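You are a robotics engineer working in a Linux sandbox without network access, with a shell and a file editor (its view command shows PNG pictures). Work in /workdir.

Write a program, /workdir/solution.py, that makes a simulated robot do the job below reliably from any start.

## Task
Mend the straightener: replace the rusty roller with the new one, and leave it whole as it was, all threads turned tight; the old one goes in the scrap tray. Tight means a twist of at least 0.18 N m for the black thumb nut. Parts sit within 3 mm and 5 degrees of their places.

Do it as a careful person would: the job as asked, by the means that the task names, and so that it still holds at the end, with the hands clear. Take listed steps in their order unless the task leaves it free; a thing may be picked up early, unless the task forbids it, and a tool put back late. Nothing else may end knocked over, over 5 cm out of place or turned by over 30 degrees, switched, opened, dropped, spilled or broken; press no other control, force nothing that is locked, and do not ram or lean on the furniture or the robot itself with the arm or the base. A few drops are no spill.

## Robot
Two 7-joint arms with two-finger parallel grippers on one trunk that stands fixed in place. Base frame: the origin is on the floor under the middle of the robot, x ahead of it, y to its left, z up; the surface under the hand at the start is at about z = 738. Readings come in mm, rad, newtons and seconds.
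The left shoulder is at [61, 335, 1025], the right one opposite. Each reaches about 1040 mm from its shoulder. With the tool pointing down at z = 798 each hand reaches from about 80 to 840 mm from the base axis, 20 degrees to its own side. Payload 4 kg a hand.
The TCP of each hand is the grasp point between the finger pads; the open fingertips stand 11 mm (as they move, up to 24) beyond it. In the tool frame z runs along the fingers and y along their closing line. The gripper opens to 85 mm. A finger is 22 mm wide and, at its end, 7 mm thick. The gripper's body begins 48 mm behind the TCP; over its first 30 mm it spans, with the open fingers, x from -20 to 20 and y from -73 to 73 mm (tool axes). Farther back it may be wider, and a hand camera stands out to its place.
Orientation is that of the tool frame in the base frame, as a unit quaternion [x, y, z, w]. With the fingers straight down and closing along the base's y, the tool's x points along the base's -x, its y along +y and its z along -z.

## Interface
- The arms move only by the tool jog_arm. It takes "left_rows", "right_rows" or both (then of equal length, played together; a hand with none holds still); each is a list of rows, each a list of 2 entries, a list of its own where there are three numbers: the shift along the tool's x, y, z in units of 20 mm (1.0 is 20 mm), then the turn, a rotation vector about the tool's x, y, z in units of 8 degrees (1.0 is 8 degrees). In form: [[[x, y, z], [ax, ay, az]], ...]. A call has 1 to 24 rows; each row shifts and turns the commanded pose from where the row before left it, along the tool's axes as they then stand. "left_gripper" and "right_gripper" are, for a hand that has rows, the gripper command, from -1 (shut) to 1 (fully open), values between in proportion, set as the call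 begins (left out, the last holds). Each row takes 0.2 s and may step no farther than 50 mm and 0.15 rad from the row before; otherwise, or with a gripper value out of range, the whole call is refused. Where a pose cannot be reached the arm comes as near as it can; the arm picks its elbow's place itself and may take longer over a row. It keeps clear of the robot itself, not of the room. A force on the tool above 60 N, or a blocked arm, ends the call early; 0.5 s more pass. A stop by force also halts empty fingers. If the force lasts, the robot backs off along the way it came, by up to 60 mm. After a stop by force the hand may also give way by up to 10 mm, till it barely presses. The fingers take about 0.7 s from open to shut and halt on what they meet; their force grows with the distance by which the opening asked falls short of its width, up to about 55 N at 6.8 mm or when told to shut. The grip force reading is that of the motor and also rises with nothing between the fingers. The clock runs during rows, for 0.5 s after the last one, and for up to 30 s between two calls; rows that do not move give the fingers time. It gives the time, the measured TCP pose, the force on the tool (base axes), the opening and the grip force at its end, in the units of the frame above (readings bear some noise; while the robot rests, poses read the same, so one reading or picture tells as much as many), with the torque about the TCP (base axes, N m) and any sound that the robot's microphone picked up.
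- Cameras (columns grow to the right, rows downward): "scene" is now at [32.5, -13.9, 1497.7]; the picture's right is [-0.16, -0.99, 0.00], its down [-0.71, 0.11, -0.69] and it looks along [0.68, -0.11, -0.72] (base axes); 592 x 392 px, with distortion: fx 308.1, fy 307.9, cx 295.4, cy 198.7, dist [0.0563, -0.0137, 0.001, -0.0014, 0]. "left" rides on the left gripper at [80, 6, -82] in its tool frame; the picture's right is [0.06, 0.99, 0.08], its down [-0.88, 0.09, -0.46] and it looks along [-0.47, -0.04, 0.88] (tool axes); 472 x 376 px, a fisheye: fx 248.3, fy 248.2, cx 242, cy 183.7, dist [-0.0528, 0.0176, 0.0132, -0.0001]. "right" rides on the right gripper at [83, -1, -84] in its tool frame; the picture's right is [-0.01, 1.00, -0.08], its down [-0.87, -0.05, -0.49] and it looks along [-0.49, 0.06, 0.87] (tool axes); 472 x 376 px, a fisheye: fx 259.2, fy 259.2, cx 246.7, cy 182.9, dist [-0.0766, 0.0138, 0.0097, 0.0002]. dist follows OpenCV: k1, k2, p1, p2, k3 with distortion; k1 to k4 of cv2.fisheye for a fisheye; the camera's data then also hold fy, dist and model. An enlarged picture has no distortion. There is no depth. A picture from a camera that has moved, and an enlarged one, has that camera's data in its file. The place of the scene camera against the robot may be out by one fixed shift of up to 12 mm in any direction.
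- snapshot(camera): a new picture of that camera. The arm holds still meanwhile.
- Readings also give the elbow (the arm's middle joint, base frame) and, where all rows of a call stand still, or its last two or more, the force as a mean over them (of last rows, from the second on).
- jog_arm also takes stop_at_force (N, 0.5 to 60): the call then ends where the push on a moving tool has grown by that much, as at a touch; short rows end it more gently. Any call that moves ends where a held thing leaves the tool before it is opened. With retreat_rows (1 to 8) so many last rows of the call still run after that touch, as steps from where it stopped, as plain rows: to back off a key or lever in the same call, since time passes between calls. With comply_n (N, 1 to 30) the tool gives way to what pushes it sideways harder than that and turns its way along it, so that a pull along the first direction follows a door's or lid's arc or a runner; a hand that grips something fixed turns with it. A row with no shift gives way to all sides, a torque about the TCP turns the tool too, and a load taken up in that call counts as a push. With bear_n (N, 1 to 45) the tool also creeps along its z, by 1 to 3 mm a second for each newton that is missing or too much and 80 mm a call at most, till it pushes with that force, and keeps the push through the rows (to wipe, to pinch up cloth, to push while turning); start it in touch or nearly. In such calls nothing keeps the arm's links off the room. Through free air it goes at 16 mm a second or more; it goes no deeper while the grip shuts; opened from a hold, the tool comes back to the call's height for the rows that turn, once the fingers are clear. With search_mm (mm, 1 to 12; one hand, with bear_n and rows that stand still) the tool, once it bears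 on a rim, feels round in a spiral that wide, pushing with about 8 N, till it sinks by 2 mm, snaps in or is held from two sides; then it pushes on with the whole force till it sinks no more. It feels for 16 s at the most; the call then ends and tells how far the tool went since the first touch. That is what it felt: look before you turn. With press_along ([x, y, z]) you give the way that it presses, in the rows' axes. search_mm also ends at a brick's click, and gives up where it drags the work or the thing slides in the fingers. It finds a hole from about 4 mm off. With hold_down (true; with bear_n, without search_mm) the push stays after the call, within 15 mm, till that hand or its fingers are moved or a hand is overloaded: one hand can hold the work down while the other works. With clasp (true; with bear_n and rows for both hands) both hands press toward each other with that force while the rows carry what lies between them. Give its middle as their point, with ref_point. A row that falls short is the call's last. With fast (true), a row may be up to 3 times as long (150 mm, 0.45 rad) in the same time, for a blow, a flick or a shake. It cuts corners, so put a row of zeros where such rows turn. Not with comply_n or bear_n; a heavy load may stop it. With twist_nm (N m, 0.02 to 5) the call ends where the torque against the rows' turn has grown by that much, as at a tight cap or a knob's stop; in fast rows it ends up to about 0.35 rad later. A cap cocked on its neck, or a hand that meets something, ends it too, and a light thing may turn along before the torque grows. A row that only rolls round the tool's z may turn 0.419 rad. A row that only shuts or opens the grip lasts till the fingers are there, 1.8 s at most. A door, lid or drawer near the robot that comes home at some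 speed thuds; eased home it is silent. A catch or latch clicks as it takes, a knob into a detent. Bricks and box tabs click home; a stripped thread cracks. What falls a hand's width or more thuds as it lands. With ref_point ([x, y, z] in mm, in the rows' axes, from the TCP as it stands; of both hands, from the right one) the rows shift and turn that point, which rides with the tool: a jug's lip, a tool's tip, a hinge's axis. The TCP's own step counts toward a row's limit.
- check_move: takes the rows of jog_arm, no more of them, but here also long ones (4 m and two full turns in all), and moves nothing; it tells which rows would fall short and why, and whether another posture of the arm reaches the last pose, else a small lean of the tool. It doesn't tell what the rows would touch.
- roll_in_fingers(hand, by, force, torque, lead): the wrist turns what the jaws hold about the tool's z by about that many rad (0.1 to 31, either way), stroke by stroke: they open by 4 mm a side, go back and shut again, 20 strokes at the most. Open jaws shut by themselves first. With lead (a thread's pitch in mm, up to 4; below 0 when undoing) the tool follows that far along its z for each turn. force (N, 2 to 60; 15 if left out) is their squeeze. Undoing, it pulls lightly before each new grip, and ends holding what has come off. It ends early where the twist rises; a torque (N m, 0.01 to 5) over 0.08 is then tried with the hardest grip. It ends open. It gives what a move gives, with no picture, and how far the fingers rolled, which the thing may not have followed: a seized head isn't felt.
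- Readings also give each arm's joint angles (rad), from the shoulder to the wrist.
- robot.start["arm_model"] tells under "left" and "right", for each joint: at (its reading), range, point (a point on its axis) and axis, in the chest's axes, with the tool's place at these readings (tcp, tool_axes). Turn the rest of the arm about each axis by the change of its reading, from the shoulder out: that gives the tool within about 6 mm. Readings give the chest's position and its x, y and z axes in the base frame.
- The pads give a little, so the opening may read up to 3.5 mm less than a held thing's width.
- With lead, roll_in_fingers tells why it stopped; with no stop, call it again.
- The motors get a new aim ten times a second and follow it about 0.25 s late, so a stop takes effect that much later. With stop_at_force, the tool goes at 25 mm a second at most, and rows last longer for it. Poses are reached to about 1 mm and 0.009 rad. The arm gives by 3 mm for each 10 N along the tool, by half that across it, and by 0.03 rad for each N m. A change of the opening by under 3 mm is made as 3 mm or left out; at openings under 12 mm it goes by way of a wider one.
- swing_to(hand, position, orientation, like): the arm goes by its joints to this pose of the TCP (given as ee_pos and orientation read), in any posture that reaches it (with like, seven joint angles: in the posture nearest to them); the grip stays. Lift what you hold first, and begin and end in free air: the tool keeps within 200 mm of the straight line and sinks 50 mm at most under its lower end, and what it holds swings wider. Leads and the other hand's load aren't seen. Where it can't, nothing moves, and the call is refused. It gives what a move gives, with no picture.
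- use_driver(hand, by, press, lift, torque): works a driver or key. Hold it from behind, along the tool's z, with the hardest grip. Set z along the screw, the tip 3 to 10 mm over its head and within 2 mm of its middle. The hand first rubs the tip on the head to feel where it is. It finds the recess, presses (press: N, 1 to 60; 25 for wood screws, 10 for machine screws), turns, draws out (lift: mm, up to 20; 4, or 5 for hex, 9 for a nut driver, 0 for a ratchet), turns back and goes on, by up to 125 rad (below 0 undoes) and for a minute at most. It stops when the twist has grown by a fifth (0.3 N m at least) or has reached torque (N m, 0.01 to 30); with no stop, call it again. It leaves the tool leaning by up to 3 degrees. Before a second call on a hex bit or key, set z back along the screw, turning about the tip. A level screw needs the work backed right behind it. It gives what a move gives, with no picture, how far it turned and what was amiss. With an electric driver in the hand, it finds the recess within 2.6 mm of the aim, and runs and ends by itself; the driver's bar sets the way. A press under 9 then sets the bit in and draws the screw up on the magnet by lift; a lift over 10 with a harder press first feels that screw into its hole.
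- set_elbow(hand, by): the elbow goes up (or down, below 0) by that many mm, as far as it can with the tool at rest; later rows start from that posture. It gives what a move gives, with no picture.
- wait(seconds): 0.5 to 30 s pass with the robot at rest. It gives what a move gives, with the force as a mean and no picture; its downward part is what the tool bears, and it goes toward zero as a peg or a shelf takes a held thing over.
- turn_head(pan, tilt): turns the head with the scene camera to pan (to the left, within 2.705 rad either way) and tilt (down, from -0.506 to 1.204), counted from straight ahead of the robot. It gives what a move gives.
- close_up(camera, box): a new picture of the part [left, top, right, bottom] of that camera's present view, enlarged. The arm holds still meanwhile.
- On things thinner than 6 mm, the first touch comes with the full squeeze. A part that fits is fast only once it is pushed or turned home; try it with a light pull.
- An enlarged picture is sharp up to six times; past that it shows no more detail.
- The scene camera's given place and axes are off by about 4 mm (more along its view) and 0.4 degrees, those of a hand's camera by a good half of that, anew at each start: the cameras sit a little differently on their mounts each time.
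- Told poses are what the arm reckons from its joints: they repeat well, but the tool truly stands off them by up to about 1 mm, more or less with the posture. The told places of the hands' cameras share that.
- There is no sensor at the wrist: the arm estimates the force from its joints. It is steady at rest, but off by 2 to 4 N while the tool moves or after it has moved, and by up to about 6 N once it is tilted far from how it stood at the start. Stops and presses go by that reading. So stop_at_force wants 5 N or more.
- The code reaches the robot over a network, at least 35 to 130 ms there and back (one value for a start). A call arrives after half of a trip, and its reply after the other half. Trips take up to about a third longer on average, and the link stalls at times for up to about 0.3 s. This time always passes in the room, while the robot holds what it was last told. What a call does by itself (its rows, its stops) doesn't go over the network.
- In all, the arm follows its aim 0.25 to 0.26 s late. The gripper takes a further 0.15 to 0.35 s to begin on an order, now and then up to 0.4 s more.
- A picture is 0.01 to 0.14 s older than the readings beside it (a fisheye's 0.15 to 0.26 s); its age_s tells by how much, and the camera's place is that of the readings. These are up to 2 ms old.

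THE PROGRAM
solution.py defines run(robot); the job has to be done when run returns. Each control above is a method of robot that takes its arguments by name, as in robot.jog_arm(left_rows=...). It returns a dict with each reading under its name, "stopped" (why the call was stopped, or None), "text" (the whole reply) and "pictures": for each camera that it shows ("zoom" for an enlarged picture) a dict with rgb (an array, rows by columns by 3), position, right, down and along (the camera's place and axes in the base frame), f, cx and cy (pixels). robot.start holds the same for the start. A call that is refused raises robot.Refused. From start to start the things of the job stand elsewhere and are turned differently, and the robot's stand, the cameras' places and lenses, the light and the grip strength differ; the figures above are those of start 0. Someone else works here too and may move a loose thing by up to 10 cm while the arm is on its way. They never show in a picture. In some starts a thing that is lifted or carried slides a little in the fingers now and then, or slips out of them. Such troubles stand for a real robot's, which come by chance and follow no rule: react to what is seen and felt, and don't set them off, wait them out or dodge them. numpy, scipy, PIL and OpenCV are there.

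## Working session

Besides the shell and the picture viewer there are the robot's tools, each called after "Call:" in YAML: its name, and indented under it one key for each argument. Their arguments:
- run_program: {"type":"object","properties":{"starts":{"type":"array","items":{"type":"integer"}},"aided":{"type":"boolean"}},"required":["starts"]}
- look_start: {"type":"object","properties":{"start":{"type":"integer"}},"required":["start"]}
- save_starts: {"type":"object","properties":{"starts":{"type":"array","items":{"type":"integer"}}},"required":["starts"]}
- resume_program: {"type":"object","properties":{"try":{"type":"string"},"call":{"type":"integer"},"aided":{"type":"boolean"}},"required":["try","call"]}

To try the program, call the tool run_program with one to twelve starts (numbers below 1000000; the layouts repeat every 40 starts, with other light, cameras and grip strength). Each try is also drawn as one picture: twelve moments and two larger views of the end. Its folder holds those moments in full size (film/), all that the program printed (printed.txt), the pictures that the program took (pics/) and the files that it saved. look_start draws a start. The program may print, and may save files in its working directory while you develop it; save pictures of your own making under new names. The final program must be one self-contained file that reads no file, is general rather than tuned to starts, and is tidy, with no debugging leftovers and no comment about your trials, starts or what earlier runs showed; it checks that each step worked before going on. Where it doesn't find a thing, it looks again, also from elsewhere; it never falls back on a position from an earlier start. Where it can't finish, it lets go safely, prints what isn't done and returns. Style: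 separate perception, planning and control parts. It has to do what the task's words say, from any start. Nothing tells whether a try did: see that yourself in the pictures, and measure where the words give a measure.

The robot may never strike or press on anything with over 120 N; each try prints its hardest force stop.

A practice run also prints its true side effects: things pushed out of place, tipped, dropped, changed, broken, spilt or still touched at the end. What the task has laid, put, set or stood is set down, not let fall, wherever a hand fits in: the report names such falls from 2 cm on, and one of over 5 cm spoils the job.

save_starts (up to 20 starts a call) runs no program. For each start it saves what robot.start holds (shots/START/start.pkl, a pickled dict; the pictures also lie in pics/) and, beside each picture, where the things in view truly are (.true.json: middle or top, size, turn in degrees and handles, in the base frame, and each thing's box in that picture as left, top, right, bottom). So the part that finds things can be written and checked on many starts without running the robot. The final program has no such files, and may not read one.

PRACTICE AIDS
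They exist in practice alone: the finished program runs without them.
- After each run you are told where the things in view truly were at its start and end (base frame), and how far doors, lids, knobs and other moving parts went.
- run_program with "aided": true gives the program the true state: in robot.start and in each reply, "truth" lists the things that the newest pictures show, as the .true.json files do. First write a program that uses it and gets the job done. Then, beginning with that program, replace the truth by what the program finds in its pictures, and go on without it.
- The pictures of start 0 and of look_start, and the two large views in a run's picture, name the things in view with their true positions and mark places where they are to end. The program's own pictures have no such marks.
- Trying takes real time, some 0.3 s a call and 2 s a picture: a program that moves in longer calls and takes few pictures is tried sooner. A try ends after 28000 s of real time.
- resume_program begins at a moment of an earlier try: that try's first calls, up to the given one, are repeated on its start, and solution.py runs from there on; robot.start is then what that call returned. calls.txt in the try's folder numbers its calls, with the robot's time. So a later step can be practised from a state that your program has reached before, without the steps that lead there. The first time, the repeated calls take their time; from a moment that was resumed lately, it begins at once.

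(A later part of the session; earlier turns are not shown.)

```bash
        """Turn the nut between the fingers down till it takes a twist of TIGHT.

        The twist is read as the drop in torque when the jaws open, which is free of the reading's drift.
        """
        arm, axis = self.arm, self.arm.aim
        lowest = ends[0].pinch_for(nut.shape, nut.seat.foot)[2] - 1
        turned, bearing_on = 0.0, False
        while turned < 10 * 360:
            self.close_on(nut)
            before = arm.stance.heading
            if bearing_on:
                stopped = self.turn_nut(before - 12, roll_pace=4, twist_nm=0.6)
            else:
                stopped = self.turn_nut(ends[1].heading, roll_pace=12, twist_nm=0.28)
            turned += max(before - arm.stance.heading, 10)
            arm.rest()
            torque = arm.reading("torque")[2]
            arm.set_jaws(nut.shape.width + 2 * JAW_GAP)
            twist = torque - arm.reading("torque")[2]
            if twist >= TIGHT:
                return twist
            bearing_on = stopped or twist > 0.1
            near_end = arm.stance.heading < ends[1].heading + 15
            arm.move(at_height(axis, max(arm.aim[2], lowest)), ends[0] if near_end else replace(ends[0], heading=arm.stance.heading))
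        raise Trouble(f"the {nut.name} does not get tight")


E
cat > src/e_job.py <<'E'
# =============================================================================
# Control: the job
# =============================================================================

ATTEMPTS = 5


class Job:
    def __init__(self, robot):
        self.robot = robot
        self.scene = SceneCamera(robot)
        self.hands = [Hand(robot, side) for side in SIDES]
        self.hand = self.bench = self.spacer = self.rusty = self.new = None

    def steps(self):
        return [
            ("find and measure the straightener", self.survey),
            ("find the scrap tray", self.find_tray),
            ("take the first thumb nut off", lambda: self.take_off(self.bench.nuts[0])),
            ("take the second thumb nut off", lambda: self.take_off(self.bench.nuts[1])),
            ("take the top plate off", lambda: self.take_off(self.bench.plate)),
            ("find the rusty roller", self.find_rust),
            ("find the new roller", lambda: self.locate(self.new, self.hand)),
            ("take its spacer off", lambda: self.take_off(self.spacer)),
            ("put the rusty roller in the scrap tray", self.scrap),
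            ("put the new roller on", lambda: self.put_on(self.new)),
            ("put the spacer on", lambda: self.put_on(self.spacer)),
            ("put the top plate on", lambda: self.put_on(self.bench.plate)),
            ("screw the first thumb nut tight", lambda: self.screw_on(self.bench.nuts[0])),
            ("screw the second thumb nut tight", lambda: self.screw_on(self.bench.nuts[1])),
        ]

    def attempt(self, name, step):
        for _ in range(ATTEMPTS):
            try:
                step()
                return True
            except (Trouble, self.robot.Refused) as trouble:
                print(f"While trying to {name}: {trouble}")
                self.empty_hands()
        return False

    def park(self):
        for hand in self.hands:
            hand.park()

    def empty_hands(self):
        """Set down what is held, or leave it on its pins if it is caught there, and draw the hands up."""
        for hand in self.hands:
            arm, part = hand.arm, hand.hold and hand.hold.part
            if part and arm.holds(part.shape.width) and not arm.feel_to(hand.travel_z + 5, force=20, pace=5):
                with suppress(Trouble, self.robot.Refused):
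                    part.place = part.seat
                    self.lay_aside(hand)
            if hand.hold:
                hand.let_go(part.place and Place(at_height(arm.pinch, self.bench.table_z), part.seat.yaw))
            elif arm.reading("grip_force") > 10:
                arm.set_jaws(arm.reading("grip_width") + 2 * JAW_GAP)
            hand.rise()

    # ---- finding things ----

    def survey(self):
        """Find the straightener, feel its height, and true up the working hand's camera on the plate's holes."""
        self.park()
        scene, rough = self.find_straightener()
        hand = self.hand = min(self.hands, key=lambda hand: flat_distance(rough.foot - (0, 40, 0), shoulder(hand.side)))
        hand.camera.error = np.zeros(6)
        view = hand.overlook(rough.foot, 110, NEAR_LOOK)
        sightings = [(view, self.plate_holes(view, rough.foot, 45))]
        top = match_pattern(SEATS, sightings[0][1])[0]
        first, last = plan_spin(hand.side, top + 70 * UP)
        middle = replace(first, heading=(first.heading + last.heading) / 2)
        top = view.along_sight(top, hand.feel_height(top, middle))
        hand.travel_z = top[2] + 45
        for stance in (first, middle, last):
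            hand.arm.move(top + 45 * UP, stance, opening=85)
            view = hand.camera.look(top, 75)
            sightings.append((view, self.plate_holes(view, top, 15)))
        hand.camera.error, holes = fit_camera_error(sightings, top[2])
        self.bench = Bench(holes, scene)
        for each in self.hands:
            each.travel_z = self.bench.travel_z

    def find_straightener(self):
        for pan in (None, 0.0, -0.6, 0.6):
            if pan is not None:
                self.robot.turn_head(pan=pan, tilt=0.85)
            scene = self.scene.whole()
            rough = find_plate_roughly(scene, np.array([600, 0, ROUGH_TABLE + PLATE_TOP]), 400)
            if rough:
                return scene, rough
        raise Trouble("the straightener is not seen")

    @staticmethod
    def plate_holes(view, around, spread):
        holes = view and find_plate_holes(view, around, spread)
        if holes is None:
            raise Trouble("the top plate's holes are not seen")
        return holes

    def search_views(self, hand, last):
        """Ever wider looks, as (view, point): round the last known place, by the scene camera, and from above."""
        if last is not None:
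            yield hand.overlook(last, SEARCH_SPREAD, FAR_LOOK), last
        self.park()
        for point in self.bench.search_points():
            yield self.scene.look(point, SEARCH_SPREAD + 20), point
        for point in self.bench.search_points():
            yield hand.overlook(point, SEARCH_SPREAD, FAR_LOOK), point

    def find_tray(self, hand=None):
        bench, rim = self.bench, self.bench.table_z + TRAY_RIM
        if bench.tray:
            first = hand.overlook(bench.tray.foot, 120, WIDE_LOOK), bench.tray.foot
        else:
            first = self.scene.frame, bench.centre
        for view, point in itertools.chain([first], self.search_views(hand or self.hand, bench.tray and bench.tray.foot)):
            tray = view and find_tray(view, at_height(point, rim), 450)
            if tray:
                bench.tray = tray
                return
        raise Trouble("the scrap tray is not seen")

    def on_table(self, part, view, near, spread):
        """The places near a point where a view shows this part standing on the table."""
        places = find_part(view, part.shape, at_height(near, self.bench.table_z), spread) if view else []
        return [place for place in places if self.bench.is_open_table(part, place)
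                and (not part.shape.bore or has_finish(view, place.foot + part.shape.height * UP, part.shape))]

    def inspect(self, part, hand, near, distance):
        view = hand.overlook(near + part.shape.height * UP, 45 + part.shape.length / 3, distance)
        return next(iter(self.on_table(part, view, near, 30)), None)

    def is_seated(self, part):
        shape, seat = part.shape, part.seat
        view = self.hand.overlook(seat.foot + shape.height * UP, 25 + shape.length / 3, NEAR_LOOK)
        return any(flat_distance(place.foot, seat.foot) < 2 for place in find_part(view, shape, seat.foot, 5))

    def locate(self, part, hand):
        """Look for a loose part, first where it was last known, and note where it is."""
        last = None if part.place is part.seat else part.place.foot
        found = last is not None and self.inspect(part, hand, last, NEAR_LOOK)
        views = self.search_views(hand, last)
        while not found:
            view, point = next(views, (None, None))
            if point is None:
                raise Trouble(f"the {part.name} is not seen")
            for guess in self.on_table(part, view, point, SEARCH_SPREAD):
                likely = not found and self.inspect(part, hand, guess.foot, FAR_LOOK)
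                found = found or likely and self.inspect(part, hand, likely.foot, NEAR_LOOK)
        part.place = found

    def find_rust(self):
        bench = self.bench
        tops = [bench.above(pin, SPACER_FOOT) for pin in bench.pins]
        for turn in (0, 45, -45):
            view = self.hand.overlook(bench.above(bench.centre, SPACER_FOOT), 85, NEAR_LOOK, turn)
            shares = rust_shares(view, tops, bench.scale) if view else [0, 0]
            if max(shares) > sorted(shares)[-2] + 0.3:
                pin = bench.pins[np.argmax(shares)]
                self.spacer = bench.add_part("spacer", SPACER, pin, SPACER_FOOT, PIN_TOP)
                self.rusty = bench.add_part("rusty roller", RUSTY_ROLLER, pin, ROLLER_FOOT, PIN_TOP)
                self.new = bench.add_part("new roller", NEW_ROLLER, pin, ROLLER_FOOT, PIN_TOP)
                self.new.place = self.new.seat
                return
        raise Trouble("no roller looks rusty")

    # ---- moving things ----

    def stances(self, hand, part, places, leans=LEANS):
        return plan_carry(hand.side, [self.bench.site(part, place) for place in places], self.bench.travel_z, leans)

    def needed_stances(self, hand, part, places, leans=LEANS):
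        stances = self.stances(hand, part, places, leans)
        if stances is None:
            raise Trouble(f"the fingers can't get at the {part.name}")
        return stances

    def lay_aside(self, hand):
        part = hand.hold.part
        spot = self.bench.free_place(part, SIDES if part is self.rusty else [hand.side])
        hand.set_down(spot, *self.needed_stances(hand, part, [spot], [hand.hold.lean]))

    def take_off(self, part):
        hand = self.hand
        if part.place:
            return self.locate(part, hand)
        if part in self.bench.nuts:
            hand.unscrew(part)
        else:
            hand.take(part, part.seat, *self.needed_stances(hand, part, [part.seat]))
        self.lay_aside(hand)

    def scrap(self):
        bench, part, hand = self.bench, self.rusty, self.hand
        stances = not part.place and self.stances(hand, part, [part.seat, bench.tray_floor()], LEANS[:5])
        if not stances:
            if not part.place:
                self.take_off(part)
            hand = min(self.hands, key=lambda hand: flat_distance(bench.tray.foot, shoulder(hand.side)))
            if hand is not self.hand:
                self.hand.park()
            self.locate(part, hand)
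            stances = self.needed_stances(hand, part, [part.place, bench.tray_floor()])
        hand.take(part, part.place or part.seat, stances[0])
        self.find_tray(hand)
        hand.set_down(bench.tray_floor(), *self.needed_stances(hand, part, [bench.tray_floor()], [hand.hold.lean]))
        if hand is not self.hand:
            hand.park()

    def put_on(self, part):
        hand = self.hand
        if part.place:
            self.locate(part, hand)
            source, goal = self.needed_stances(hand, part, [part.place, part.seat])
            hand.take(part, part.place, source)
            hand.slip_on(goal)
        if not self.is_seated(part):
            raise Trouble(f"the {part.name} is not seen on its seat")

    def screw_on(self, nut):
        hand = self.hand
        ends = plan_spin(hand.side, at_height(nut.seat.foot, hand.travel_z))
        if nut.place:
            self.locate(nut, hand)
            hand.take(nut, nut.place, *self.needed_stances(hand, nut, [nut.place], [ends[0].lean]))
            hand.find_post(ends[0], depth=1.0)
            hand.arm.feel_to(hand.arm.aim[2] - 1, force=20)
            hand.hold = nut.place = None
        else:
            top = hand.sight_nut(nut, ends[::-1])
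            hand.reach_round(nut.shape, top - nut.shape.height * UP, ends[0])
        twist = hand.screw_down(nut, ends)
        gap = hand.sight_nut(nut, ends)[2] - nut.shape.height - nut.seat.foot[2]
        if gap > 2.5:
            raise Trouble(f"the {nut.name} is tight {gap:.1f} mm above the plate")
        print(f"The {nut.name} is down and tight with {twist:.2f} N m.")


def run(robot):
    job = Job(robot)
    steps = job.steps()
    try:
        while steps and job.attempt(*steps[0]):
            steps.pop(0)
        job.park()
    except (Trouble, robot.Refused) as trouble:
        print(f"The hands could not be cleared: {trouble}")
    print("Not done: " + "; ".join(name for name, _ in steps) if steps else "The straightener is mended.")
E
python - <<'E'
s=open('src/d_robot.py').read()
s=s.replace('''    twist: float
''','''    twist: float
    lean: float
''').replace("@ arm.axes, twist)","@ arm.axes, twist, arm.stance.lean)").replace("None if part.shape.bore else 0.0)","None if part.shape.bore else 0.0, arm.stance.lean)")
open('src/d_robot.py','w').write(s)
E
cat > dev/shim.py <<'E'


# ---- development logging ----
import functools, time, pickle
np.set_printoptions(suppress=True, linewidth=220, precision=2)
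_depth = [0]
def _fmt(v):
    if isinstance(v, Part): return v.name
    if isinstance(v, Hand): return v.side
    if isinstance(v, View): return 'view'
    if isinstance(v, Shape): return v.finish
    if isinstance(v, Stance): return f'S({v.heading:.0f},{v.lean:.0f})'
    if isinstance(v, Place): return f'P({v.foot.round(2)},{v.yaw and round(v.yaw,2)})'
    if isinstance(v, Hold): return f'Hold({v.offset.round(2)},{v.twist and round(v.twist,2)})'
    if isinstance(v, (list, tuple)): return '[' + ','.join(_fmt(x) for x in v) + ']'
    if isinstance(v, np.ndarray): return str(v.round(2).tolist())
    if isinstance(v, float): return f'{v:.2f}'
    if callable(v): return ''
    return str(v)
def _wrap(f, name, enter=False):
    @functools.wraps(f)
    def g(*a, **k):
        shown = ' '.join(_fmt(x) for x in a if not isinstance(x, (Job, Bench)))[:150]
        if enter: print(' ' * _depth[0] + '>', name, shown)
        _depth[0] += 1; t = time.process_time()
        try: r = f(*a, **k)
        finally: _depth[0] -= 1
        if not enter or r is not None: print(' ' * _depth[0] + '=', name, '' if enter else shown, '->', _fmt(r)[:330], '(%.1fs)' % (time.process_time() - t))
        return r
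    return g
for _n in ('find_rings', 'find_part', 'fit_camera_error', 'crossing_of_sights', 'rust_shares', 'find_tray', 'has_finish', 'plan_spin', 'find_lying', 'fit_ring', 'fit_plate'):
    if _n in globals(): globals()[_n] = _wrap(globals()[_n], _n)
for _c in (Hand, Job):
    for _n, _f in list(vars(_c).items()):
        if type(_f).__name__ == 'function' and _n not in ('__init__', 'steps', 'rise', 'go_to', 'held_foot', 'search_views', 'turn_nut', 'close_on', 'needed_stances', 'on_table'):
            setattr(_c, _n, _wrap(_f, _n, True))
_move = Arm.move
def _logged_move(s, pinch, stance=None, **k):
    try: return _move(s, pinch, stance, **k)
    finally:
        e = Rotation.from_matrix((stance or s.stance).axes.T @ s.axes).as_rotvec(degrees=True)
        print(' ' * _depth[0] + f'#{s.robot.n} {s.reply["clock"]:.0f}s mv', np.round(pinch, 1), _fmt(s.stance), 'e', (s.pinch - pinch).round(1), e.round(1), 'F', s.reading('ft_force'), 'Tz', s.reading('torque')[2], 'w', s.reading('grip_width'), (s.reply['stopped'] or '')[15:75])
Arm.move = _logged_move
_jaws = Arm.set_jaws
def _logged_jaws(s, o):
    t = s.reading('torque')[2]; _jaws(s, o)
    print(' ' * _depth[0] + f'#{s.robot.n} {s.reply["clock"]:.0f}s jaws {o:.0f} w', s.reading('grip_width'), s.reading('grip_force'), 'F', s.reading('ft_force'), 'Tz', t, s.reading('torque')[2], s.reply['stopped'] or '')
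Arm.set_jaws = _logged_jaws
class _Robot:
    def __init__(s, r): s.r = r; s.start = r.start; s.Refused = r.Refused; s.n = 0; s.seen = set()
    def __getattr__(s, name):
        def call(**k):
            r = getattr(s.r, name)(**k); s.n += 1
            extra = [l for l in r['text'].split('\n') if l and not l.startswith(('left_', 'right_', 'chest', 'head', 'clock'))]
            if name in ('close_up', 'snapshot'):
                new = []
                for t in r.get('truth') or []:
                    key = (t['name'], tuple(t.get('centre', ())), t.get('yaw'), t.get('tilt'))
                    if key not in s.seen and 'centre' in t: s.seen.add(key); new.append(key)
                print(' ' * _depth[0] + f'#{s.n} pic', k.get('camera'), k.get('box'), 'TRUTH' if new else '', *new)
            elif extra and 'was asked' not in ' '.join(extra): print('   !!', extra)
            return r
        return call
_run = run
def run(robot):
    _run(_Robot(robot))
E
cat > dev/build.sh <<'E'
#!/bin/bash
# dev/build.sh [extra files]  -> solution.py
cd /workdir && cat src/*.py "$@" > solution.py && python -c "import ast;ast.parse(open('solution.py').read())" && wc -l solution.py
E
chmod +x dev/build.sh; dev/build.sh dev/shim.py; python -c "import solution"; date
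```

```text
1305 solution.py
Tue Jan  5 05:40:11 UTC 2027
```

Call:
run_program:
  starts: [1]
  aided: true

```text
start 1: the program crashed; ended at 481 s after 264 calls; force stops 0; side effects: st nut0 is still touched; picture: runs/015_start1/film.png
truly, at the start (base frame, mm): roller middle [623.0, -47.0, 785.0], turned -95.0 degrees; roller middle [562.0, -289.0, 754.0], turned 102.0 degrees; yellow top plate middle [635.0, -75.0, 808.0], turned -95.0 degrees; black thumb nut middle [642.0, 6.0, 822.0], turned 135.0 degrees; black thumb nut middle [627.0, -157.0, 822.0], turned -95.0 degrees; rusty roller middle [619.0, -100.0, 785.0], turned -95.0 degrees; scrap top [652.0, 127.0, 751.0], turned -118.0 degrees; scrap tray middle [652.0, 127.0, 761.0], turned -118.0 degrees
truly, at the end (base frame, mm): roller middle [623.0, -47.0, 785.0], turned -95.0 degrees; brass spacer middle [623.0, -47.0, 797.0], turned -95.0 degrees; roller middle [619.0, -100.0, 785.0], turned 4.0 degrees; brass spacer middle [618.0, -101.0, 797.0], turned -95.0 degrees; yellow top plate middle [635.0, -76.0, 808.0], turned -95.0 degrees; black thumb nut middle [643.0, 6.0, 861.0], turned 96.0 degrees; black thumb nut middle [412.0, -138.0, 756.0], turned -11.0 degrees; rusty roller middle [653.0, 127.0, 758.0], turned 35.0 degrees; scrap top [652.0, 127.0, 751.0], turned -118.0 degrees; scrap tray middle [652.0, 127.0, 761.0], turned -118.0 degrees; leaflet middle [902.0, -156.0, 889.0], turned -109.0 degrees
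9] TRUTH ('black thumb nut', (643.0, 6.0, 856.0), 96.0, 1)
      = find_rings view black [642.99, 8.06, 868.19] 7 -> [[643.3, 7.75, 868.19]] (0.0s)
     = find_part view black [642.99, 8.06, 851.2] 7 -> [P([643.3    7.75 851.2 ],None)] (0.0s)
    = seen_hold  -> Hold([ 0.54 -0.48 12.31],None) (0.0s)
While trying to screw the first thumb nut tight: the first thumb nut slid in the fingers
 > empty_hands 
   !! ["right joints allow a turn about the tool's z of: [5.236, -0.873]"]
  #264 481s mv [644.2   7.7 868.1] S(140,0) e [-0.  -0.3  0.1] [0.1 0.1 0.2] F [-0.7 -0.7 -2.3] Tz -0.08 w 22.8 
Traceback (most recent call last):
  File "solution.py", line 1025, in attempt
    step()
    ~~~~^^
  File "solution.py", line 1018, in <lambda>
    ("screw the first thumb nut tight", lambda: self.screw_on(self.bench.nuts[0])),
                                                ~~~~~~~~~~~~~^^^^^^^^^^^^^^^^^^^^
  File "solution.py", line 1265, in g
    try: r = f(*a, **k)
             ~^^^^^^^^^
  File "solution.py", line 1217, in screw_on
    hand.find_post(ends[0], depth=1.0)
    ~~~~~~~~~~~~~~^^^^^^^^^^^^^^^^^^^^
  File "solution.py", line 1265, in g
    try: r = f(*a, **k)
             ~^^^^^^^^^
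  File "solution.py", line 902, in find_post
    self.check_hold()
    ~~~~~~~~~~~~~~~^^
  File "solution.py", line 1265, in g
    try: r = f(*a, **k)
             ~^^^^^^^^^
  File "solution.py", line 845, in check_hold
    raise Trouble(f"the {seen.part.name} slid in the fingers")
<run_path>.Trouble: the first thumb nut slid in the fingers

During handling of the above exception, another exception occurred:

Traceback (most recent call last):
  File "solution.py", line 1305, in run
    _run(_Robot(robot))
    ~~~~^^^^^^^^^^^^^^^
  File "solution.py", line 1234, in run
    while steps and job.attempt(*steps[0]):
                    ~~~~~~~~~~~^^^^^^^^^^^
  File "solution.py", line 1265, in g
    try: r = f(*a, **k)
             ~^^^^^^^^^
  File "solution.py", line 1029, in attempt
    self.empty_hands()
    ~~~~~~~~~~~~~~~~^^
  File "solution.py", line 1265, in g
    try: r = f(*a, **k)
             ~^^^^^^^^^
  File "solution.py", line 1041, in empty_hands
    with suppress(Trouble, self.robot.Refused):
         ^^^^^^^^
NameError: name 'suppress' is not defined
```

```bash
cd /workdir; grep -v "joints allow" runs/015_start1/printed.txt > /tmp/p.txt; wc -l /tmp/p.txt; sed -n 1,75p /tmp/p.txt | cut -c1-230
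```

```text
561 /tmp/p.txt
> attempt find and measure the straightener 
 > survey 
  > park 
   > park left
    #1 5s mv [ 275.  360. 1045.] S(0,0) e [-0.2  0.1 -0.2] [-0.2  0.  -0.3] F [-2.5 -2.1  0.5] Tz 0.08 w 85.1 
   > park right
    #2 11s mv [ 275. -360. 1045.] S(0,0) e [-0.3  0.5  0. ] [0.  0.2 0.1] F [ 1.8  0.4 -0.3] Tz -0.07 w 85.1 
  > find_straightener 
   #3 pic scene None TRUTH ('roller', (623.0, -47.0, 785.0), -95.0, 0) ('roller', (562.0, -289.0, 754.0), 102.0, 0) ('yellow top plate', (635.0, -75.0, 808.0), -95.0, 0) ('black thumb nut', (642.0, 6.0, 822.0), 135.0, 0) ('black t
  = find_straightener  -> [view,P([637.13 -65.86 809.5 ],84.81)] (0.0s)
  > overlook right [637.13, -65.86, 809.5] 110 200.00
   #4 14s mv [602.6 -81.7 903.5] S(25,0) e [-0.4  0.5  0. ] [-0.1 -0.1 -0. ] F [-1.4 -0.8 -0.7] Tz -0.12 w 85.1 
   #6 pic right [116, 11, 372, 267] TRUTH ('roller', (653.0, -24.0, 785.0), -95.0, 0) ('brass spacer', (653.0, -24.0, 797.0), -95.0, 0) ('roller', (648.0, -76.0, 785.0), -95.0, 0) ('brass spacer', (648.0, -76.0, 797.0), -95.0, 0) 
  = overlook  -> view (0.0s)
  = plan_spin right [632.88, -73.76, 879.5] -> [S(134,0),S(-86,0)] (0.0s)
  > feel_height right [632.88, -73.76, 809.5] S(24,0)
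   #7 17s mv [632.9 -73.8 885. ] S(24,0) e [-0.9 -0.  -0.3] [ 0.2 -0.2 -0. ] F [ 0.  -0.7 -1.1] Tz -0.01 w 0.4 
   #8 18s mv [632.9 -73.8 840.5] S(24,0) e [-0.5  0.1 -0.3] [ 0.1  0.  -0. ] F [0.5 0.  1.1] Tz -0.07 w 0.0 
   #9 21s mv [632.7 -73.7 790.5] S(24,0) e [-0.1  0.6 31.6] [-0.1  0.1 -0. ] F [-0.9 -0.7  1.8] Tz -0.05 w 0.0 12 (right hand): the force on the tool changed by as much as
   #10 22s mv [632.7 -73.7 885. ] S(24,0) e [ 0.2 -0.3  0.4] [-0.1  0.1  0.1] F [ 0.9  0.6 -0.8] Tz -0.05 w 0.0 
  = feel_height  -> 816.10 (0.0s)
  #11 26s mv [634.2 -72.8 861.1] S(134,0) e [ 0.2 -0.3 -0.7] [ 0.  -0.3 -0.1] F [ 0.2  0.4 -0.2] Tz 0.0 w 85.1 
  #13 pic right [133, 97, 352, 316] TRUTH ('brass spacer', (623.0, -47.0, 797.0), -95.0, 0) ('brass spacer', (619.0, -100.0, 797.0), -95.0, 0)
  #14 31s mv [634.2 -72.8 861.1] S(24,0) e [ 0.2 -0.6 -0.4] [ 0.1  0.  -0. ] F [-0.7 -1.3 -1.3] Tz -0.09 w 85.1 
  #16 pic right [136, 98, 351, 314] 
  #17 36s mv [634.2 -72.8 861.1] S(-86,0) e [-0.3 -0.1  0.2] [ 0.2 -0.2 -0. ] F [ 0.5 -1.4  0.8] Tz 0.15 w 85.1 
  #19 pic right [134, 98, 349, 313] 
  = fit_camera_error [[view,[[651.77, -21.36, 809.5], [641.97, -128.49, 809.5], [646.56, -75.41, 809.5], [621.25, -45.66, 809.5], [616.72, -99.14, 809.5]]],[view,[[654.39, -> [[2.49, 0.77, -3.59, -0.12, -0.01, 0.04],[[654.93, -21.
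= attempt  -> True (1.1s)
> attempt find the scrap tray 
 > find_tray 
  = find_tray view [636.34, -73.4, 779.49] 450 -> P([651.37 133.55 779.49],62.24) (0.0s)
= attempt  -> True (0.0s)
> attempt take the first thumb nut off 
 > take_off first thumb nut
  > unscrew right first thumb nut
   = plan_spin right [643.88, 7.43, 863.09] -> [S(140,0),S(-80,0)] (0.0s)
   > sight_nut right first thumb nut [S(140,0),S(-80,0)]
    #21 44s mv [643.9   7.4 863.1] S(140,0) e [ 0.  -0.2  1.3] [-0.  -0.4 -0.2] F [-0.3  0.  -0.8] Tz -0.17 w 32.9 
    #23 pic right [206, 194, 285, 272] 
    = find_rings view black [643.88, 7.43, 833.09] 8 -> [[643.59, 7.69, 833.09]] (0.0s)
    #25 53s mv [643.9   7.4 863.1] S(-80,0) e [-0.5 -0.4  0.4] [ 0.   0.  -0.1] F [-0.4 -0.5 -0.1] Tz -0.12 w 32.9 
    #27 pic right [203, 195, 282, 273] 
    = find_rings view black [643.88, 7.43, 833.09] 8 -> [[643.02, 8.38, 833.09]] (0.0s)
    = crossing_of_sights [[view,[643.59, 7.69, 833.09]],[view,[643.02, 8.38, 833.09]]] -> [643.17, 7.95, 833.87] (0.0s)
   = sight_nut  -> [643.17, 7.95, 833.87] (0.1s)
   > reach_round right black [643.17, 7.95, 816.1] S(-80,0)
    #28 55s mv [643.2   8.  857.1] S(-80,0) e [-0.5 -0.4  0.4] [ 0.  -0.2 -0.3] F [ 0.2 -1.1 -0.4] Tz -0.09 w 32.9 
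    #29 57s mv [643.2   8.  827.1] S(-80,0) e [-0.2  0.9 -0.4] [ 0.  -0.2 -0.3] F [ 0.  -0.3  1.4] Tz -0.04 w 32.9 
   #30 58s jaws 0 w 23.6 75.5 F [-1.2 -1.2  0.9] Tz -0.04 -0.03 
   #31 63s mv [643.2   8.  827.7] S(140,0) e [0.3 0.1 1.3] [-0.7 -0.2 -0.5] F [-3.  -2.4 -0.8] Tz 0.05 w 23.6 
   #32 64s jaws 32 w 31.9 0.2 F [-0.9 -0.3 -0.8] Tz 0.05 -0.16 
   #33 68s mv [643.2   8.  827.7] S(-80,0) e [0.1 0.3 0.3] [-0.1  0.2 -0.1] F [ 0.5  0.3 -0.3] Tz -0.06 w 31.9 
   #34 70s jaws 0 w 22.8 75.7 F [-1.8 -0.5  0. ] Tz -0.06 0.03 
   #35 74s mv [643.2   8.  828.3] S(140,0) e [-0.2  0.6  1.9] [-0.9 -0.2 -0.4] F [-2.1  0.   1.4] Tz -0.09 w 22.8 
   #36 76s jaws 32 w 32.9 0.1 F [-0.8  0.4  0.3] Tz -0.09 -0.04 
   #37 80s mv [643.2   8.  828.3] S(-80,0) e [ 0.2 -0.   1. ] [-0.1 -0.1 -0.1] F [-1.4 -0.3 -0.2] Tz -0.07 w 32.9 
   #38 81s jaws 0 w 23.6 75.8 F [-3.5 -1.9 -0.1] Tz -0.07 -0.05 
   #39 86s mv [643.2   8.  828.9] S(140,0) e [-0.7  0.8  1.2] [-0.7 -0.1 -0.5] F [-5.3  1.8  0.6] Tz 0.09 w 23.6 
   #40 87s jaws 32 w 31.9 0.0 F [-1.  0.  0.] Tz 0.09 0.0 
   #41 92s mv [643.2   8.  828.9] S(-80,0) e [-0.3  0.2  1.7] [0.2 0.  0. ] F [ 0.5  0.9 -0.6] Tz -0.07 w 31.9 
   #42 93s jaws 0 w 23.6 75.6 F [-0.1  0.4 -0.8] Tz -0.07 -0.13 
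   #43 98s mv [643.2   8.  829.5] S(140,0) e [-0.1  0.6  2.2] [-0.3  0.1 -0.4] F [-0.3  0.2  0.4] Tz -0.12 w 23.6 
   #44 99s jaws 32 w 31.9 0.0 F [ 0.5 -0.4 -0.2] Tz -0.12 -0.15 
   #45 103s mv [643.2   8.  829.5] S(-80,0) e [0.4 0.5 2.4] [0.1 0.1 0.2] F [ 0.1  0.4 -0.5] Tz 0.05 w 31.9 
   #46 105s jaws 0 w 22.8 76.0 F [-2.1 -0.4  0.1] Tz 0.05 0.04 
   #47 109s mv [643.2   8.  830.1] S(140,0) e [-0.4  0.6  2.7] [-0.7 -0.1 -0.4] F [-0.6  0.1 -0.4] Tz -0.08 w 22.8 
   #48 111s mv [643.2   8.  837.1] S(140,0) e [-0.4  0.5 -4.3] [-0.4  0.  -0.2] F [-1.7 -0.9 -0.7] Tz -0.01 w 22.8 4 (right hand): the force on the tool changed by as much as 
   #49 112s mv [643.2   8.  830.1] S(140,0) e [-0.5  0.5  2.7] [-0.4 -0.1 -0.2] F [-2.2 -1.6  0.8] Tz -0.16 w 22.8 
   #50 113s jaws 32 w 32.9 0.0 F [-1.3 -0.9 -0.9] Tz -0.16 0.05 
   #51 117s mv [643.2   8.  830.1] S(-80,0) e [ 0.  -0.3 -0.1] [-0.   0.2 -0.2] F [ 1.3 -1.1 -0.1] Tz -0.2 w 32.9 
   #52 119s jaws 0 w 23.6 75.5 F [-0.1 -1.5 -0.3] Tz -0.2 -0.12 
   #53 123s mv [643.2   8.  830.8] S(140,0) e [-0.9  0.9  0.3] [ 0.   0.  -0.6] F [-2.1  1.2  1.1] Tz 0.02 w 23.6 
   #54 125s mv [643.2   8.  837.8] S(140,0) e [-0.9  0.9 -6.7] [ 0.   0.  -0.4] F [0.3 0.6 0.7] Tz 0.06 w 23.6 4 (right hand): the force on the tool changed by as much as 
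   #55 125s mv [643.2   8.  830.8] S(140,0) e [-0.9  0.9  0.3] [ 0.   0.  -0.4] F [-1.1  1.5  0.6] Tz 0.03 w 23.6 
```

```bash
cd /workdir && grep -E "attempt |seen_hold .*->|rust_sh|crossing|= stances|= inspect|find_tray view|is_seated" /tmp/p.txt | grep -v "= attempt" | cut -c1-200
```

```text
> attempt find and measure the straightener 
> attempt find the scrap tray 
  = find_tray view [636.34, -73.4, 779.49] 450 -> P([651.37 133.55 779.49],62.24) (0.0s)
> attempt take the first thumb nut off 
    = crossing_of_sights [[view,[643.59, 7.69, 833.09]],[view,[643.02, 8.38, 833.09]]] -> [643.17, 7.95, 833.87] (0.0s)
   = stances  -> [S(44,0)] (0.0s)
> attempt take the second thumb nut off 
    = crossing_of_sights [[view,[628.87, -154.82, 833.09]],[view,[628.92, -155.1, 833.09]]] -> [628.94, -154.94, 832.84] (0.0s)
   = stances  -> [S(29,0)] (0.0s)
> attempt take the top plate off 
  = stances  -> [S(85,0)] (0.0s)
   = stances  -> [S(85,0)] (0.0s)
> attempt find the rusty roller 
  = rust_shares view [[654.93, -21.98, 794.86],[645.07, -127.27, 794.86],[649.91, -74.78, 794.86],[625.11, -45.82, 794.86],[620.29, -98.4, 794.86]] 0.94 -> [0.00,0.00,0.00,0.00,0.82] (0.0s)
> attempt find the new roller 
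  = inspect  -> P([ 565.41 -289.52  750.49],None) (0.1s)
  = inspect  -> P([ 565.66 -287.73  750.49],None) (0.1s)
> attempt take its spacer off 
  = stances  -> [S(-3,0)] (0.1s)
   = stances  -> [S(38,0)] (0.0s)
> attempt put the rusty roller in the scrap tray 
  = stances  -> [S(-93,12),S(38,12)] (0.2s)
   = find_tray view [651.37, 133.55, 779.49] 450 -> P([653.08 128.85 779.49],61.7) (0.1s)
  = stances  -> [S(38,12)] (0.0s)
> attempt put the new roller on 
   = inspect  -> P([ 565.72 -287.61  750.49],None) (0.1s)
  = stances  -> [S(5,12),S(-93,12)] (0.6s)
    = seen_hold  -> Hold([-1.65 -0.87 10.39],None) (0.0s)
     = seen_hold  -> Hold([-1.73 -0.4  10.48],None) (0.0s)
  > is_seated new roller
  = is_seated  -> True (0.0s)
> attempt put the spacer on 
   = inspect  -> P([406.15 -63.57 750.49],None) (0.1s)
  = stances  -> [S(38,0),S(-3,0)] (0.2s)
    = seen_hold  -> Hold([ 1.06 -0.65  8.21],None) (0.0s)
     = seen_hold  -> Hold([ 1.1  -0.35  7.8 ],None) (0.0s)
  > is_seated spacer
  = is_seated  -> True (0.0s)
> attempt put the top plate on 
   = inspect  -> P([512.15 -61.39 750.49],-95.25) (0.1s)
  = stances  -> [S(85,0),S(85,0)] (0.0s)
    = seen_hold  -> Hold([ 0.3  -0.26  8.21],-0.19) (0.1s)
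     = seen_hold  -> Hold([ 0.66 -0.64  8.61],-0.13) (0.1s)
  > is_seated top plate
  = is_seated  -> True (0.1s)
> attempt screw the first thumb nut tight 
   = inspect  -> P([429.58  26.83 750.49],None) (0.1s)
  = stances  -> [S(44,0)] (0.0s)
    = seen_hold  -> Hold([ 0.99 -0.43 11.61],None) (0.0s)
    = seen_hold  -> Hold([ 0.54 -0.48 12.31],None) (0.0s)
```

```bash
cd /workdir && sed -n 76,175p /tmp/p.txt | grep -E " mv |pic" | cut -c1-125; grep -n -B3 -A3 "> let_go" /tmp/p.txt | grep -E "mv|jaws" | cut -c1-150; ls runs/015_start1/pics/*.png | xargs -n1 basename | tr '\n' ' '
```

```text
   #57 131s mv [643.2   8.  830.8] S(-80,0) e [ 0.4  0.1 -0.1] [0.1 0.1 0. ] F [0.8 0.8 0.2] Tz -0.1 w 31.9 
   #59 137s mv [643.2   8.  831.4] S(140,0) e [-0.4  0.8  0.4] [-0.5  0.  -0.4] F [-0.2  1.9  0.4] Tz -0.17 w 23.6 
   #60 139s mv [643.2   8.  838.4] S(140,0) e [-0.3  0.8 -6.6] [-0.4  0.2 -0.5] F [-1.6  0.3  0.1] Tz -0.2 w 23.6 4 (right ha
   #61 139s mv [643.2   8.  831.4] S(140,0) e [-0.4  0.8  0.4] [-0.5  0.   0. ] F [-0.2  2.5  0.1] Tz -0.17 w 23.6 
   #63 145s mv [643.2   8.  831.4] S(-80,0) e [ 0.   0.6 -0.1] [ 0.  -0.2 -0.3] F [-0.3 -1.1  0.2] Tz 0.07 w 31.9 
   #65 151s mv [643.2   8.  832. ] S(140,0) e [0.1 0.3 0.4] [ 0.  -0.3 -0.1] F [-0.9 -1.2 -0.6] Tz 0.18 w 23.2 
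   #66 152s mv [643.2   8.  839. ] S(140,0) e [ 0.1 -0.1  0.2] [ 0.  -0.3  0.2] F [ 0.  -1.3 -0.9] Tz 0.05 w 23.2 
    #67 153s mv [643.2   8.  838.9] S(140,0) e [-0.   0.1  0.1] [ 0.  -0.3  0. ] F [-0.1 -1.4 -1.2] Tz 0.05 w 23.2 
    #68 154s mv [643.2   8.  863.1] S(140,0) e [-0.  -0.2  0.2] [ 0.1 -0.1  0.2] F [-0.2 -1.1 -0.4] Tz 0.08 w 23.2 
      #69 157s mv [429.1  27.9 863.1] S(44,0) e [-0.  -1.2  0.8] [-0.  -0.3 -0. ] F [ 0.1 -0.1 -0.4] Tz -0.03 w 23.2 
     #70 158s mv [429.1  27.9 797.5] S(44,0) e [-0.1 -0.4  0.3] [ 0.1 -0.1 -0. ] F [-0.4  0.5 -0.7] Tz -0.03 w 23.2 
     #71 160s mv [429.1  27.9 769.5] S(44,0) e [-0.1 -0.5  0.6] [ 0.  -0.1 -0.2] F [0.3 0.5 0.1] Tz 0.02 w 23.2 
     #72 163s mv [429.1  27.9 753.5] S(44,0) e [ 0.3 -0.3  6.9] [ 0.  -0.1 -0.2] F [0.1 1.4 0.4] Tz 0.06 w 23.2 10 (right han
    #74 166s mv [429.1  27.9 863.1] S(44,0) e [-0.5 -0.2  0. ] [ 0.  -0.1 -0.2] F [-0.4  0.4 -0.9] Tz -0.15 w 32.9 
    #75 169s mv [ 628.8 -154.2  863.1] S(127,0) e [ 0.3  0.4 -0.6] [-0.1  0.4 -0.4] F [ 0.4  0.7 -0.3] Tz -0.12 w 32.9 
    #77 pic right [204, 195, 283, 274] TRUTH ('black thumb nut', (428.0, 24.0, 756.0), 1.0, 0)
    #79 177s mv [ 628.8 -154.2  863.1] S(-93,0) e [ 0.5  0.1 -0.4] [-0.  -0.2  0.2] F [ 0.6 -1.2 -0.6] Tz 0.02 w 32.9 
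    #81 pic right [205, 195, 285, 274] 
    #82 179s mv [ 628.9 -154.9  857.1] S(-93,0) e [ 0.7  0.2 -0.3] [-0.  -0.2  0.1] F [ 0.1 -0.8  0. ] Tz 0.02 w 32.9 
    #83 181s mv [ 628.9 -154.9  827.1] S(-93,0) e [-0.2  0.3  0.4] [-0.1 -0.2 -0.1] F [ 0.4 -0.9 -1.1] Tz -0.01 w 32.9 
   #85 187s mv [ 628.9 -154.9  827.7] S(127,0) e [0.3 0.2 0.6] [-0.6 -0.4 -0.4] F [-3.5 -1.9 -0.2] Tz 0.15 w 23.6 
   #87 193s mv [ 628.9 -154.9  827.7] S(-93,0) e [-0.3  0.2  0.5] [ 0.2  0.1 -0.1] F [ 0.7 -0.6 -0.9] Tz -0.05 w 32.5 
   #89 198s mv [ 628.9 -154.9  828.3] S(127,0) e [0.1 0.3 0.9] [-0.4 -0.1 -0.4] F [-3.   0.7 -0.7] Tz 0.02 w 23.6 
   #91 204s mv [ 628.9 -154.9  828.3] S(-93,0) e [0.1 0.1 1.2] [-0.1  0.1 -0.1] F [ 0.1 -0.9 -0.4] Tz -0.04 w 31.9 
   #93 210s mv [ 628.9 -154.9  828.9] S(127,0) e [0.2 0.3 1.6] [ 0.1 -0.4 -0.1] F [-0.3  0.  -1.8] Tz 0.06 w 23.2 
   #95 215s mv [ 628.9 -154.9  828.9] S(-93,0) e [0.4 0.1 1.5] [ 0.2 -0.1  0.2] F [ 0.  -0.7 -0.9] Tz 0.08 w 31.9 
   #97 221s mv [ 628.9 -154.9  829.5] S(127,0) e [ 0.7 -0.1  1.6] [-0.5 -0.4 -0.4] F [-1.3 -1.4  0. ] Tz 0.11 w 23.6 
   #99 226s mv [ 628.9 -154.9  829.5] S(-93,0) e [-0.   0.1  1.9] [ 0.1 -0.1 -0.1] F [ 0.9 -0.1 -0.8] Tz -0.09 w 32.5 
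   #101 232s mv [ 628.9 -154.9  830.1] S(127,0) e [0.2 0.2 2.5] [-0.4  0.1 -0.1] F [-1.8 -0.2  0. ] Tz 0.02 w 23.2 
   #102 233s mv [ 628.9 -154.9  837.1] S(127,0) e [ 0.3  0.2 -4.5] [-0.4  0.1  0.1] F [-1.1 -0.7 -0.5] Tz -0.09 w 23.2 4 (rig
   #103 234s mv [ 628.9 -154.9  830.1] S(127,0) e [0.3 0.3 2.5] [-0.6  0.   0. ] F [-3.1 -1.8  2.2] Tz -0.05 w 23.2 
   #105 241s mv [ 628.9 -154.9  830.1] S(-93,0) e [0.1 0.3 0.2] [ 0.2 -0.  -0.2] F [ 0.5 -0.1 -1.3] Tz 0.0 w 31.9 
   #107 246s mv [ 628.9 -154.9  830.8] S(127,0) e [0.2 0.2 0.5] [-0.4 -0.5 -0.4] F [-1.1 -0.6  1.1] Tz 0.09 w 23.2 
   #108 248s mv [ 628.9 -154.9  837.8] S(127,0) e [ 0.3  0.2 -6.6] [-0.5 -0.4 -0.1] F [ 0.9 -0.5 -0.4] Tz 0.13 w 23.2 4 (righ
   #109 248s mv [ 628.9 -154.9  830.8] S(127,0) e [0.2 0.2 0.4] [-0.6 -0.2 -0.1] F [ 1.3 -0.8 -0.2] Tz 0.12 w 23.2 
   #111 254s mv [ 628.9 -154.9  830.8] S(-93,0) e [-0.   0.6  0.3] [-0.  -0.2 -0.1] F [-0.2  0.4 -0.7] Tz 0.02 w 31.9 
   #113 260s mv [ 628.9 -154.9  831.4] S(127,0) e [0.3 0.1 0.7] [-0.5 -0.4 -0.2] F [-2.3 -1.  -0.2] Tz -0.03 w 23.6 
   #114 261s mv [ 628.9 -154.9  838.4] S(127,0) e [ 0.2  0.1 -6.3] [-0.4 -0.3 -0. ] F [-0.2 -0.1 -0.1] Tz -0.21 w 23.6 4 (rig
   #115 262s mv [ 628.9 -154.9  831.4] S(127,0) e [0.3 0.1 0.7] [-0.6 -0.1 -0. ] F [-1.8 -0.5  1.8] Tz -0.2 w 23.6 
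   #117 267s mv [ 628.9 -154.9  831.4] S(-93,0) e [-0.1  0.6  0.2] [ 0.2 -0.1  0.1] F [-0.3 -0.7  0.3] Tz -0.07 w 32.5 
   #119 273s mv [ 628.9 -154.9  832. ] S(127,0) e [0.3 0.  1.1] [-0.6 -0.1 -0.2] F [-0.3 -0.2 -0.4] Tz -0.08 w 23.2 
   #120 275s mv [ 628.9 -154.9  839. ] S(127,0) e [ 0.4 -0.  -5.9] [-0.3 -0.1 -0.1] F [-0.3 -0.3 -1. ] Tz -0.18 w 23.2 4 (rig
   #121 275s mv [ 628.9 -154.9  832. ] S(127,0) e [0.3 0.  1.1] [-0.4  0.1 -0.1] F [-0.8 -0.6  0.8] Tz -0.2 w 23.2 
   #123 281s mv [ 628.9 -154.9  832. ] S(-93,0) e [0.5 0.4 0.4] [ 0.2 -0.   0.2] F [-0.2 -0.5 -1.2] Tz -0.03 w 31.9 
   #125 287s mv [ 628.9 -154.9  832.6] S(127,0) e [ 0.3 -0.1  0.5] [-0.1 -0.2 -0.3] F [-0.4 -1.2 -0.8] Tz -0.08 w 23.2 
   #126 288s mv [ 628.9 -154.9  839.6] S(127,0) e [ 0.1 -0.4  0.2] [-0.1 -0.2 -0. ] F [-1.2 -1.4 -1.1] Tz -0.14 w 23.2 
    #127 289s mv [ 628.9 -154.9  838.9] S(127,0) e [ 0.  -0.4  0.9] [-0.1 -0.2 -0. ] F [-1.2 -1.5 -1.1] Tz -0.13 w 23.2 
    #128 290s mv [ 628.9 -154.9  863.1] S(127,0) e [0.  0.2 0.7] [-0.1 -0.2 -0.1] F [-0.7 -0.5 -0.7] Tz 0.09 w 23.2 
      #129 293s mv [ 414.8 -135.   863.1] S(29,0) e [ 0.1 -0.5  1. ] [-0.3 -0.3 -0.1] F [ 0.3 -0.3  0. ] Tz -0.05 w 23.2 
     #130 294s mv [ 414.8 -135.   797.5] S(29,0) e [-0.  -1.1 -0.2] [-0.1  0.1 -0.2] F [ 0.1  0.  -1.1] Tz 0.0 w 23.2 
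98-     #70 158s mv [429.1  27.9 797.5] S(44,0) e [-0.1 -0.4  0.3] [ 0.1 -0.1 -0. ] F [-0.4  0.5 -0.7] Tz -0.03 w 23.2 
99-     #71 160s mv [429.1  27.9 769.5] S(44,0) e [-0.1 -0.5  0.6] [ 0.  -0.1 -0.2] F [0.3 0.5 0.1] Tz 0.02 w 23.2 
100-     #72 163s mv [429.1  27.9 753.5] S(44,0) e [ 0.3 -0.3  6.9] [ 0.  -0.1 -0.2] F [0.1 1.4 0.4] Tz 0.06 w 23.2 10 (right hand): the force on the 
102-     #73 164s jaws 32 w 32.9 0.0 F [0.2 1.3 0. ] Tz 0.06 0.07 
103-    #74 166s mv [429.1  27.9 863.1] S(44,0) e [-0.5 -0.2  0. ] [ 0.  -0.1 -0.2] F [-0.4  0.4 -0.9] Tz -0.15 w 32.9 
175-     #130 294s mv [ 414.8 -135.   797.5] S(29,0) e [-0.  -1.1 -0.2] [-0.1  0.1 -0.2] F [ 0.1  0.  -1.1] Tz 0.0 w 23.2 
176-     #131 296s mv [ 414.8 -135.   769.5] S(29,0) e [-0.1 -0.3 -0.4] [-0.1  0.1 -0.2] F [0.5 0.2 0.4] Tz 0.23 w 23.2 
177-     #132 298s mv [ 414.8 -135.   753.5] S(29,0) e [ 0.1 -0.2  7.6] [-0.1  0.1 -0.2] F [-0.2 -0.4  0.3] Tz 0.09 w 23.2 9 (right hand): the force o
179-     #133 300s jaws 32 w 31.9 0.1 F [-0.1 -0.1 -0.4] Tz 0.09 0.08 
180-    #134 301s mv [ 414.8 -135.   863.1] S(29,0) e [ 0.4 -0.5  0.8] [-0.1  0.2 -0.2] F [ 0.  -0.7 -1.8] Tz -0.03 w 31.9 
203-     #142 313s mv [511.9 -61.8 794.5] S(85,0) e [ 0.2  0.3 -0.2] [ 0.   0.2 -0.1] F [-0.4  0.9 -2.2] Tz -0.1 w 41.6 
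204-     #143 315s mv [511.9 -61.8 766.5] S(85,0) e [-0.5  0.1 -1. ] [ 0.2 -0.  -0.1] F [ 0.9  0.  -1.9] Tz -0.03 w 41.6 
205-     #144 318s mv [511.9 -61.8 750.5] S(85,0) e [0.3 0.1 7. ] [0.1 0.2 0.1] F [-0.4 -1.  -0.6] Tz 0.04 w 41.6 9 (right hand): the force on the too
207-     #145 319s jaws 51 w 51.1 0.1 F [-0.1 -0.3 -0.4] Tz 0.04 -0.03 
208-    #146 320s mv [511.9 -61.8 863.1] S(85,0) e [ 0.1 -0.1 -0.2] [-0.1 -0.1 -0.1] F [-1.  -1.1 -0.8] Tz -0.11 w 51.1 
269-     #165 346s mv [406.2 -63.4 794.3] S(38,0) e [ 0.6 -1.  -0.3] [-0.2 -0.2  0. ] F [ 0.2 -0.3 -0.9] Tz 0.03 w 16.7 
270-     #166 348s mv [406.2 -63.4 766.3] S(38,0) e [-0.   0.1 -0.8] [0.1 0.  0.1] F [ 0.2  0.5 -0.5] Tz -0.04 w 16.7 
271-     #167 350s mv [406.2 -63.4 750.3] S(38,0) e [0.5 0.4 6.8] [0.1 0.  0. ] F [-0.7 -0.1  0.2] Tz 0.03 w 16.7 9 (right hand): the force on the too
273-     #168 351s jaws 26 w 25.6 0.0 F [-0.7  0.  -0.1] Tz 0.03 0.03 
274-    #169 352s mv [406.2 -63.4 863.1] S(38,0) e [0.1 0.5 0.4] [0.1 0.1 0. ] F [ 1.1 -0.9 -1. ] Tz 0.08 w 25.6 
302-    #180 373s mv [653.1 128.9 800.4] S(38,12) e [-0.4 -0.1  0.2] [ 0.  -0.1  0.1] F [ 0.2  0.  -1.5] Tz -0.05 w 28.3 
303-    #181 375s mv [653.1 128.9 772.4] S(38,12) e [-0.4  0.5  0.4] [ 0.1 -0.2  0.1] F [ 0.9 -0.5 -0.2] Tz 0.08 w 28.3 
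304-    #182 378s mv [653.1 128.9 756.4] S(38,12) e [1.2 0.6 8.4] [-0.   0.4  0.2] F [ 1.7 -0.8  0.3] Tz 0.24 w 28.3 11 (right hand): the force on the
306-    #183 379s jaws 37 w 37.2 0.0 F [ 1.9 -1.  -1.1] Tz 0.24 0.01 
307-   #184 380s mv [653.1 128.9 863.1] S(38,12) e [ 0.5 -0.2  0.4] [0.  0.  0.2] F [ 1.4  0.8 -1.5] Tz -0.08 w 37.2 
350-   #200 403s mv [619.9 -97.9 794.3] S(-93,12) e [-0.   0.   0.4] [-0.2  0.2  0. ] F [-1.4 -2.5  1.6] Tz 0.03 w 27.9 
351-   #201 404s mv [619.9 -97.9 787.3] S(-93,12) e [-0.1 -0.2  4.2] [-0.2  0.2  0. ] F [-0.1 -1.4  1. ] Tz 0.07 w 27.9 5 (right hand): the force on t
353-    #202 406s jaws 37 w 38.0 0.0 F [ 0.  -1.9  0.5] Tz 0.07 0.07 
354-   #203 407s mv [619.9 -97.9 863.1] S(-93,12) e [0.  0.  0.3] [-0.1  0.   0.1] F [-0.2 -0.6 -1.8] Tz 0.02 w 38.0 
405-   #222 431s mv [619.2 -98.7 805.7] S(-3,0) e [0.8 0.5 0.4] [-0.3 -0.1 -0.3] F [ 2.2 -0.8  0.8] Tz -0.05 w 16.7 
406-   #223 432s mv [619.2 -98.7 798.7] S(-3,0) e [1.2 0.2 5.6] [-0.3 -0.2 -0.3] F [ 0.2 -0.7  1.3] Tz -0.16 w 16.7 5 (right hand): the force on the t
408-    #224 434s jaws 26 w 25.6 0.1 F [ 0.2 -1.1 -0.2] Tz -0.16 -0.11 
409-   #225 435s mv [619.2 -98.7 863.1] S(-3,0) e [-0.   0.5  0.4] [-0.3 -0.1 -0.3] F [-1.1 -0.2 -1.7] Tz -0.08 w 25.6 
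456-   #244 457s mv [636.9 -74.1 817.3] S(85,0) e [-0.4  0.5  1.4] [-0.1  0.1  0.1] F [-1.1  1.9  0. ] Tz -0.06 w 41.6 
457-   #245 458s mv [636.9 -74.1 810.3] S(85,0) e [-0.3  0.7  4.6] [ 0.1 -0.1  0.1] F [-1.6  1.  -0.5] Tz 0.21 w 41.6 5 (right hand): the force on the
459-    #246 460s jaws 51 w 51.1 0.1 F [-1.   0.5 -0.8] Tz 0.21 0.13 
460-   #247 461s mv [636.9 -74.1 863.1] S(85,0) e [ 0.2 -0.2  0.2] [0.  0.  0.1] F [-1.1  0.4 -1.4] Tz -0.01 w 51.1 
000_left.png 000_right.png 000_scene.png 005_scene.png 008_zoom.png 017_zoom.png 021_zoom.png 025_zoom.png 030_zoom.png 035_zoom.png 102_zoom.png 106_zoom.png 185_zoom.png 187_zoom.png 190_zoom.png 194_zoom.png 217_zoom.png 226_zoom.png 233_zoom.png 237_zoom.png 247_zoom.png 250_zoom.png 256_zoom.png 260_zoom.png 270_zoom.png 273_zoom.png 279_zoom.png 283_zoom.png 293_zoom.png 296_zoom.png 302_zoom.png 307_zoom.png 
```

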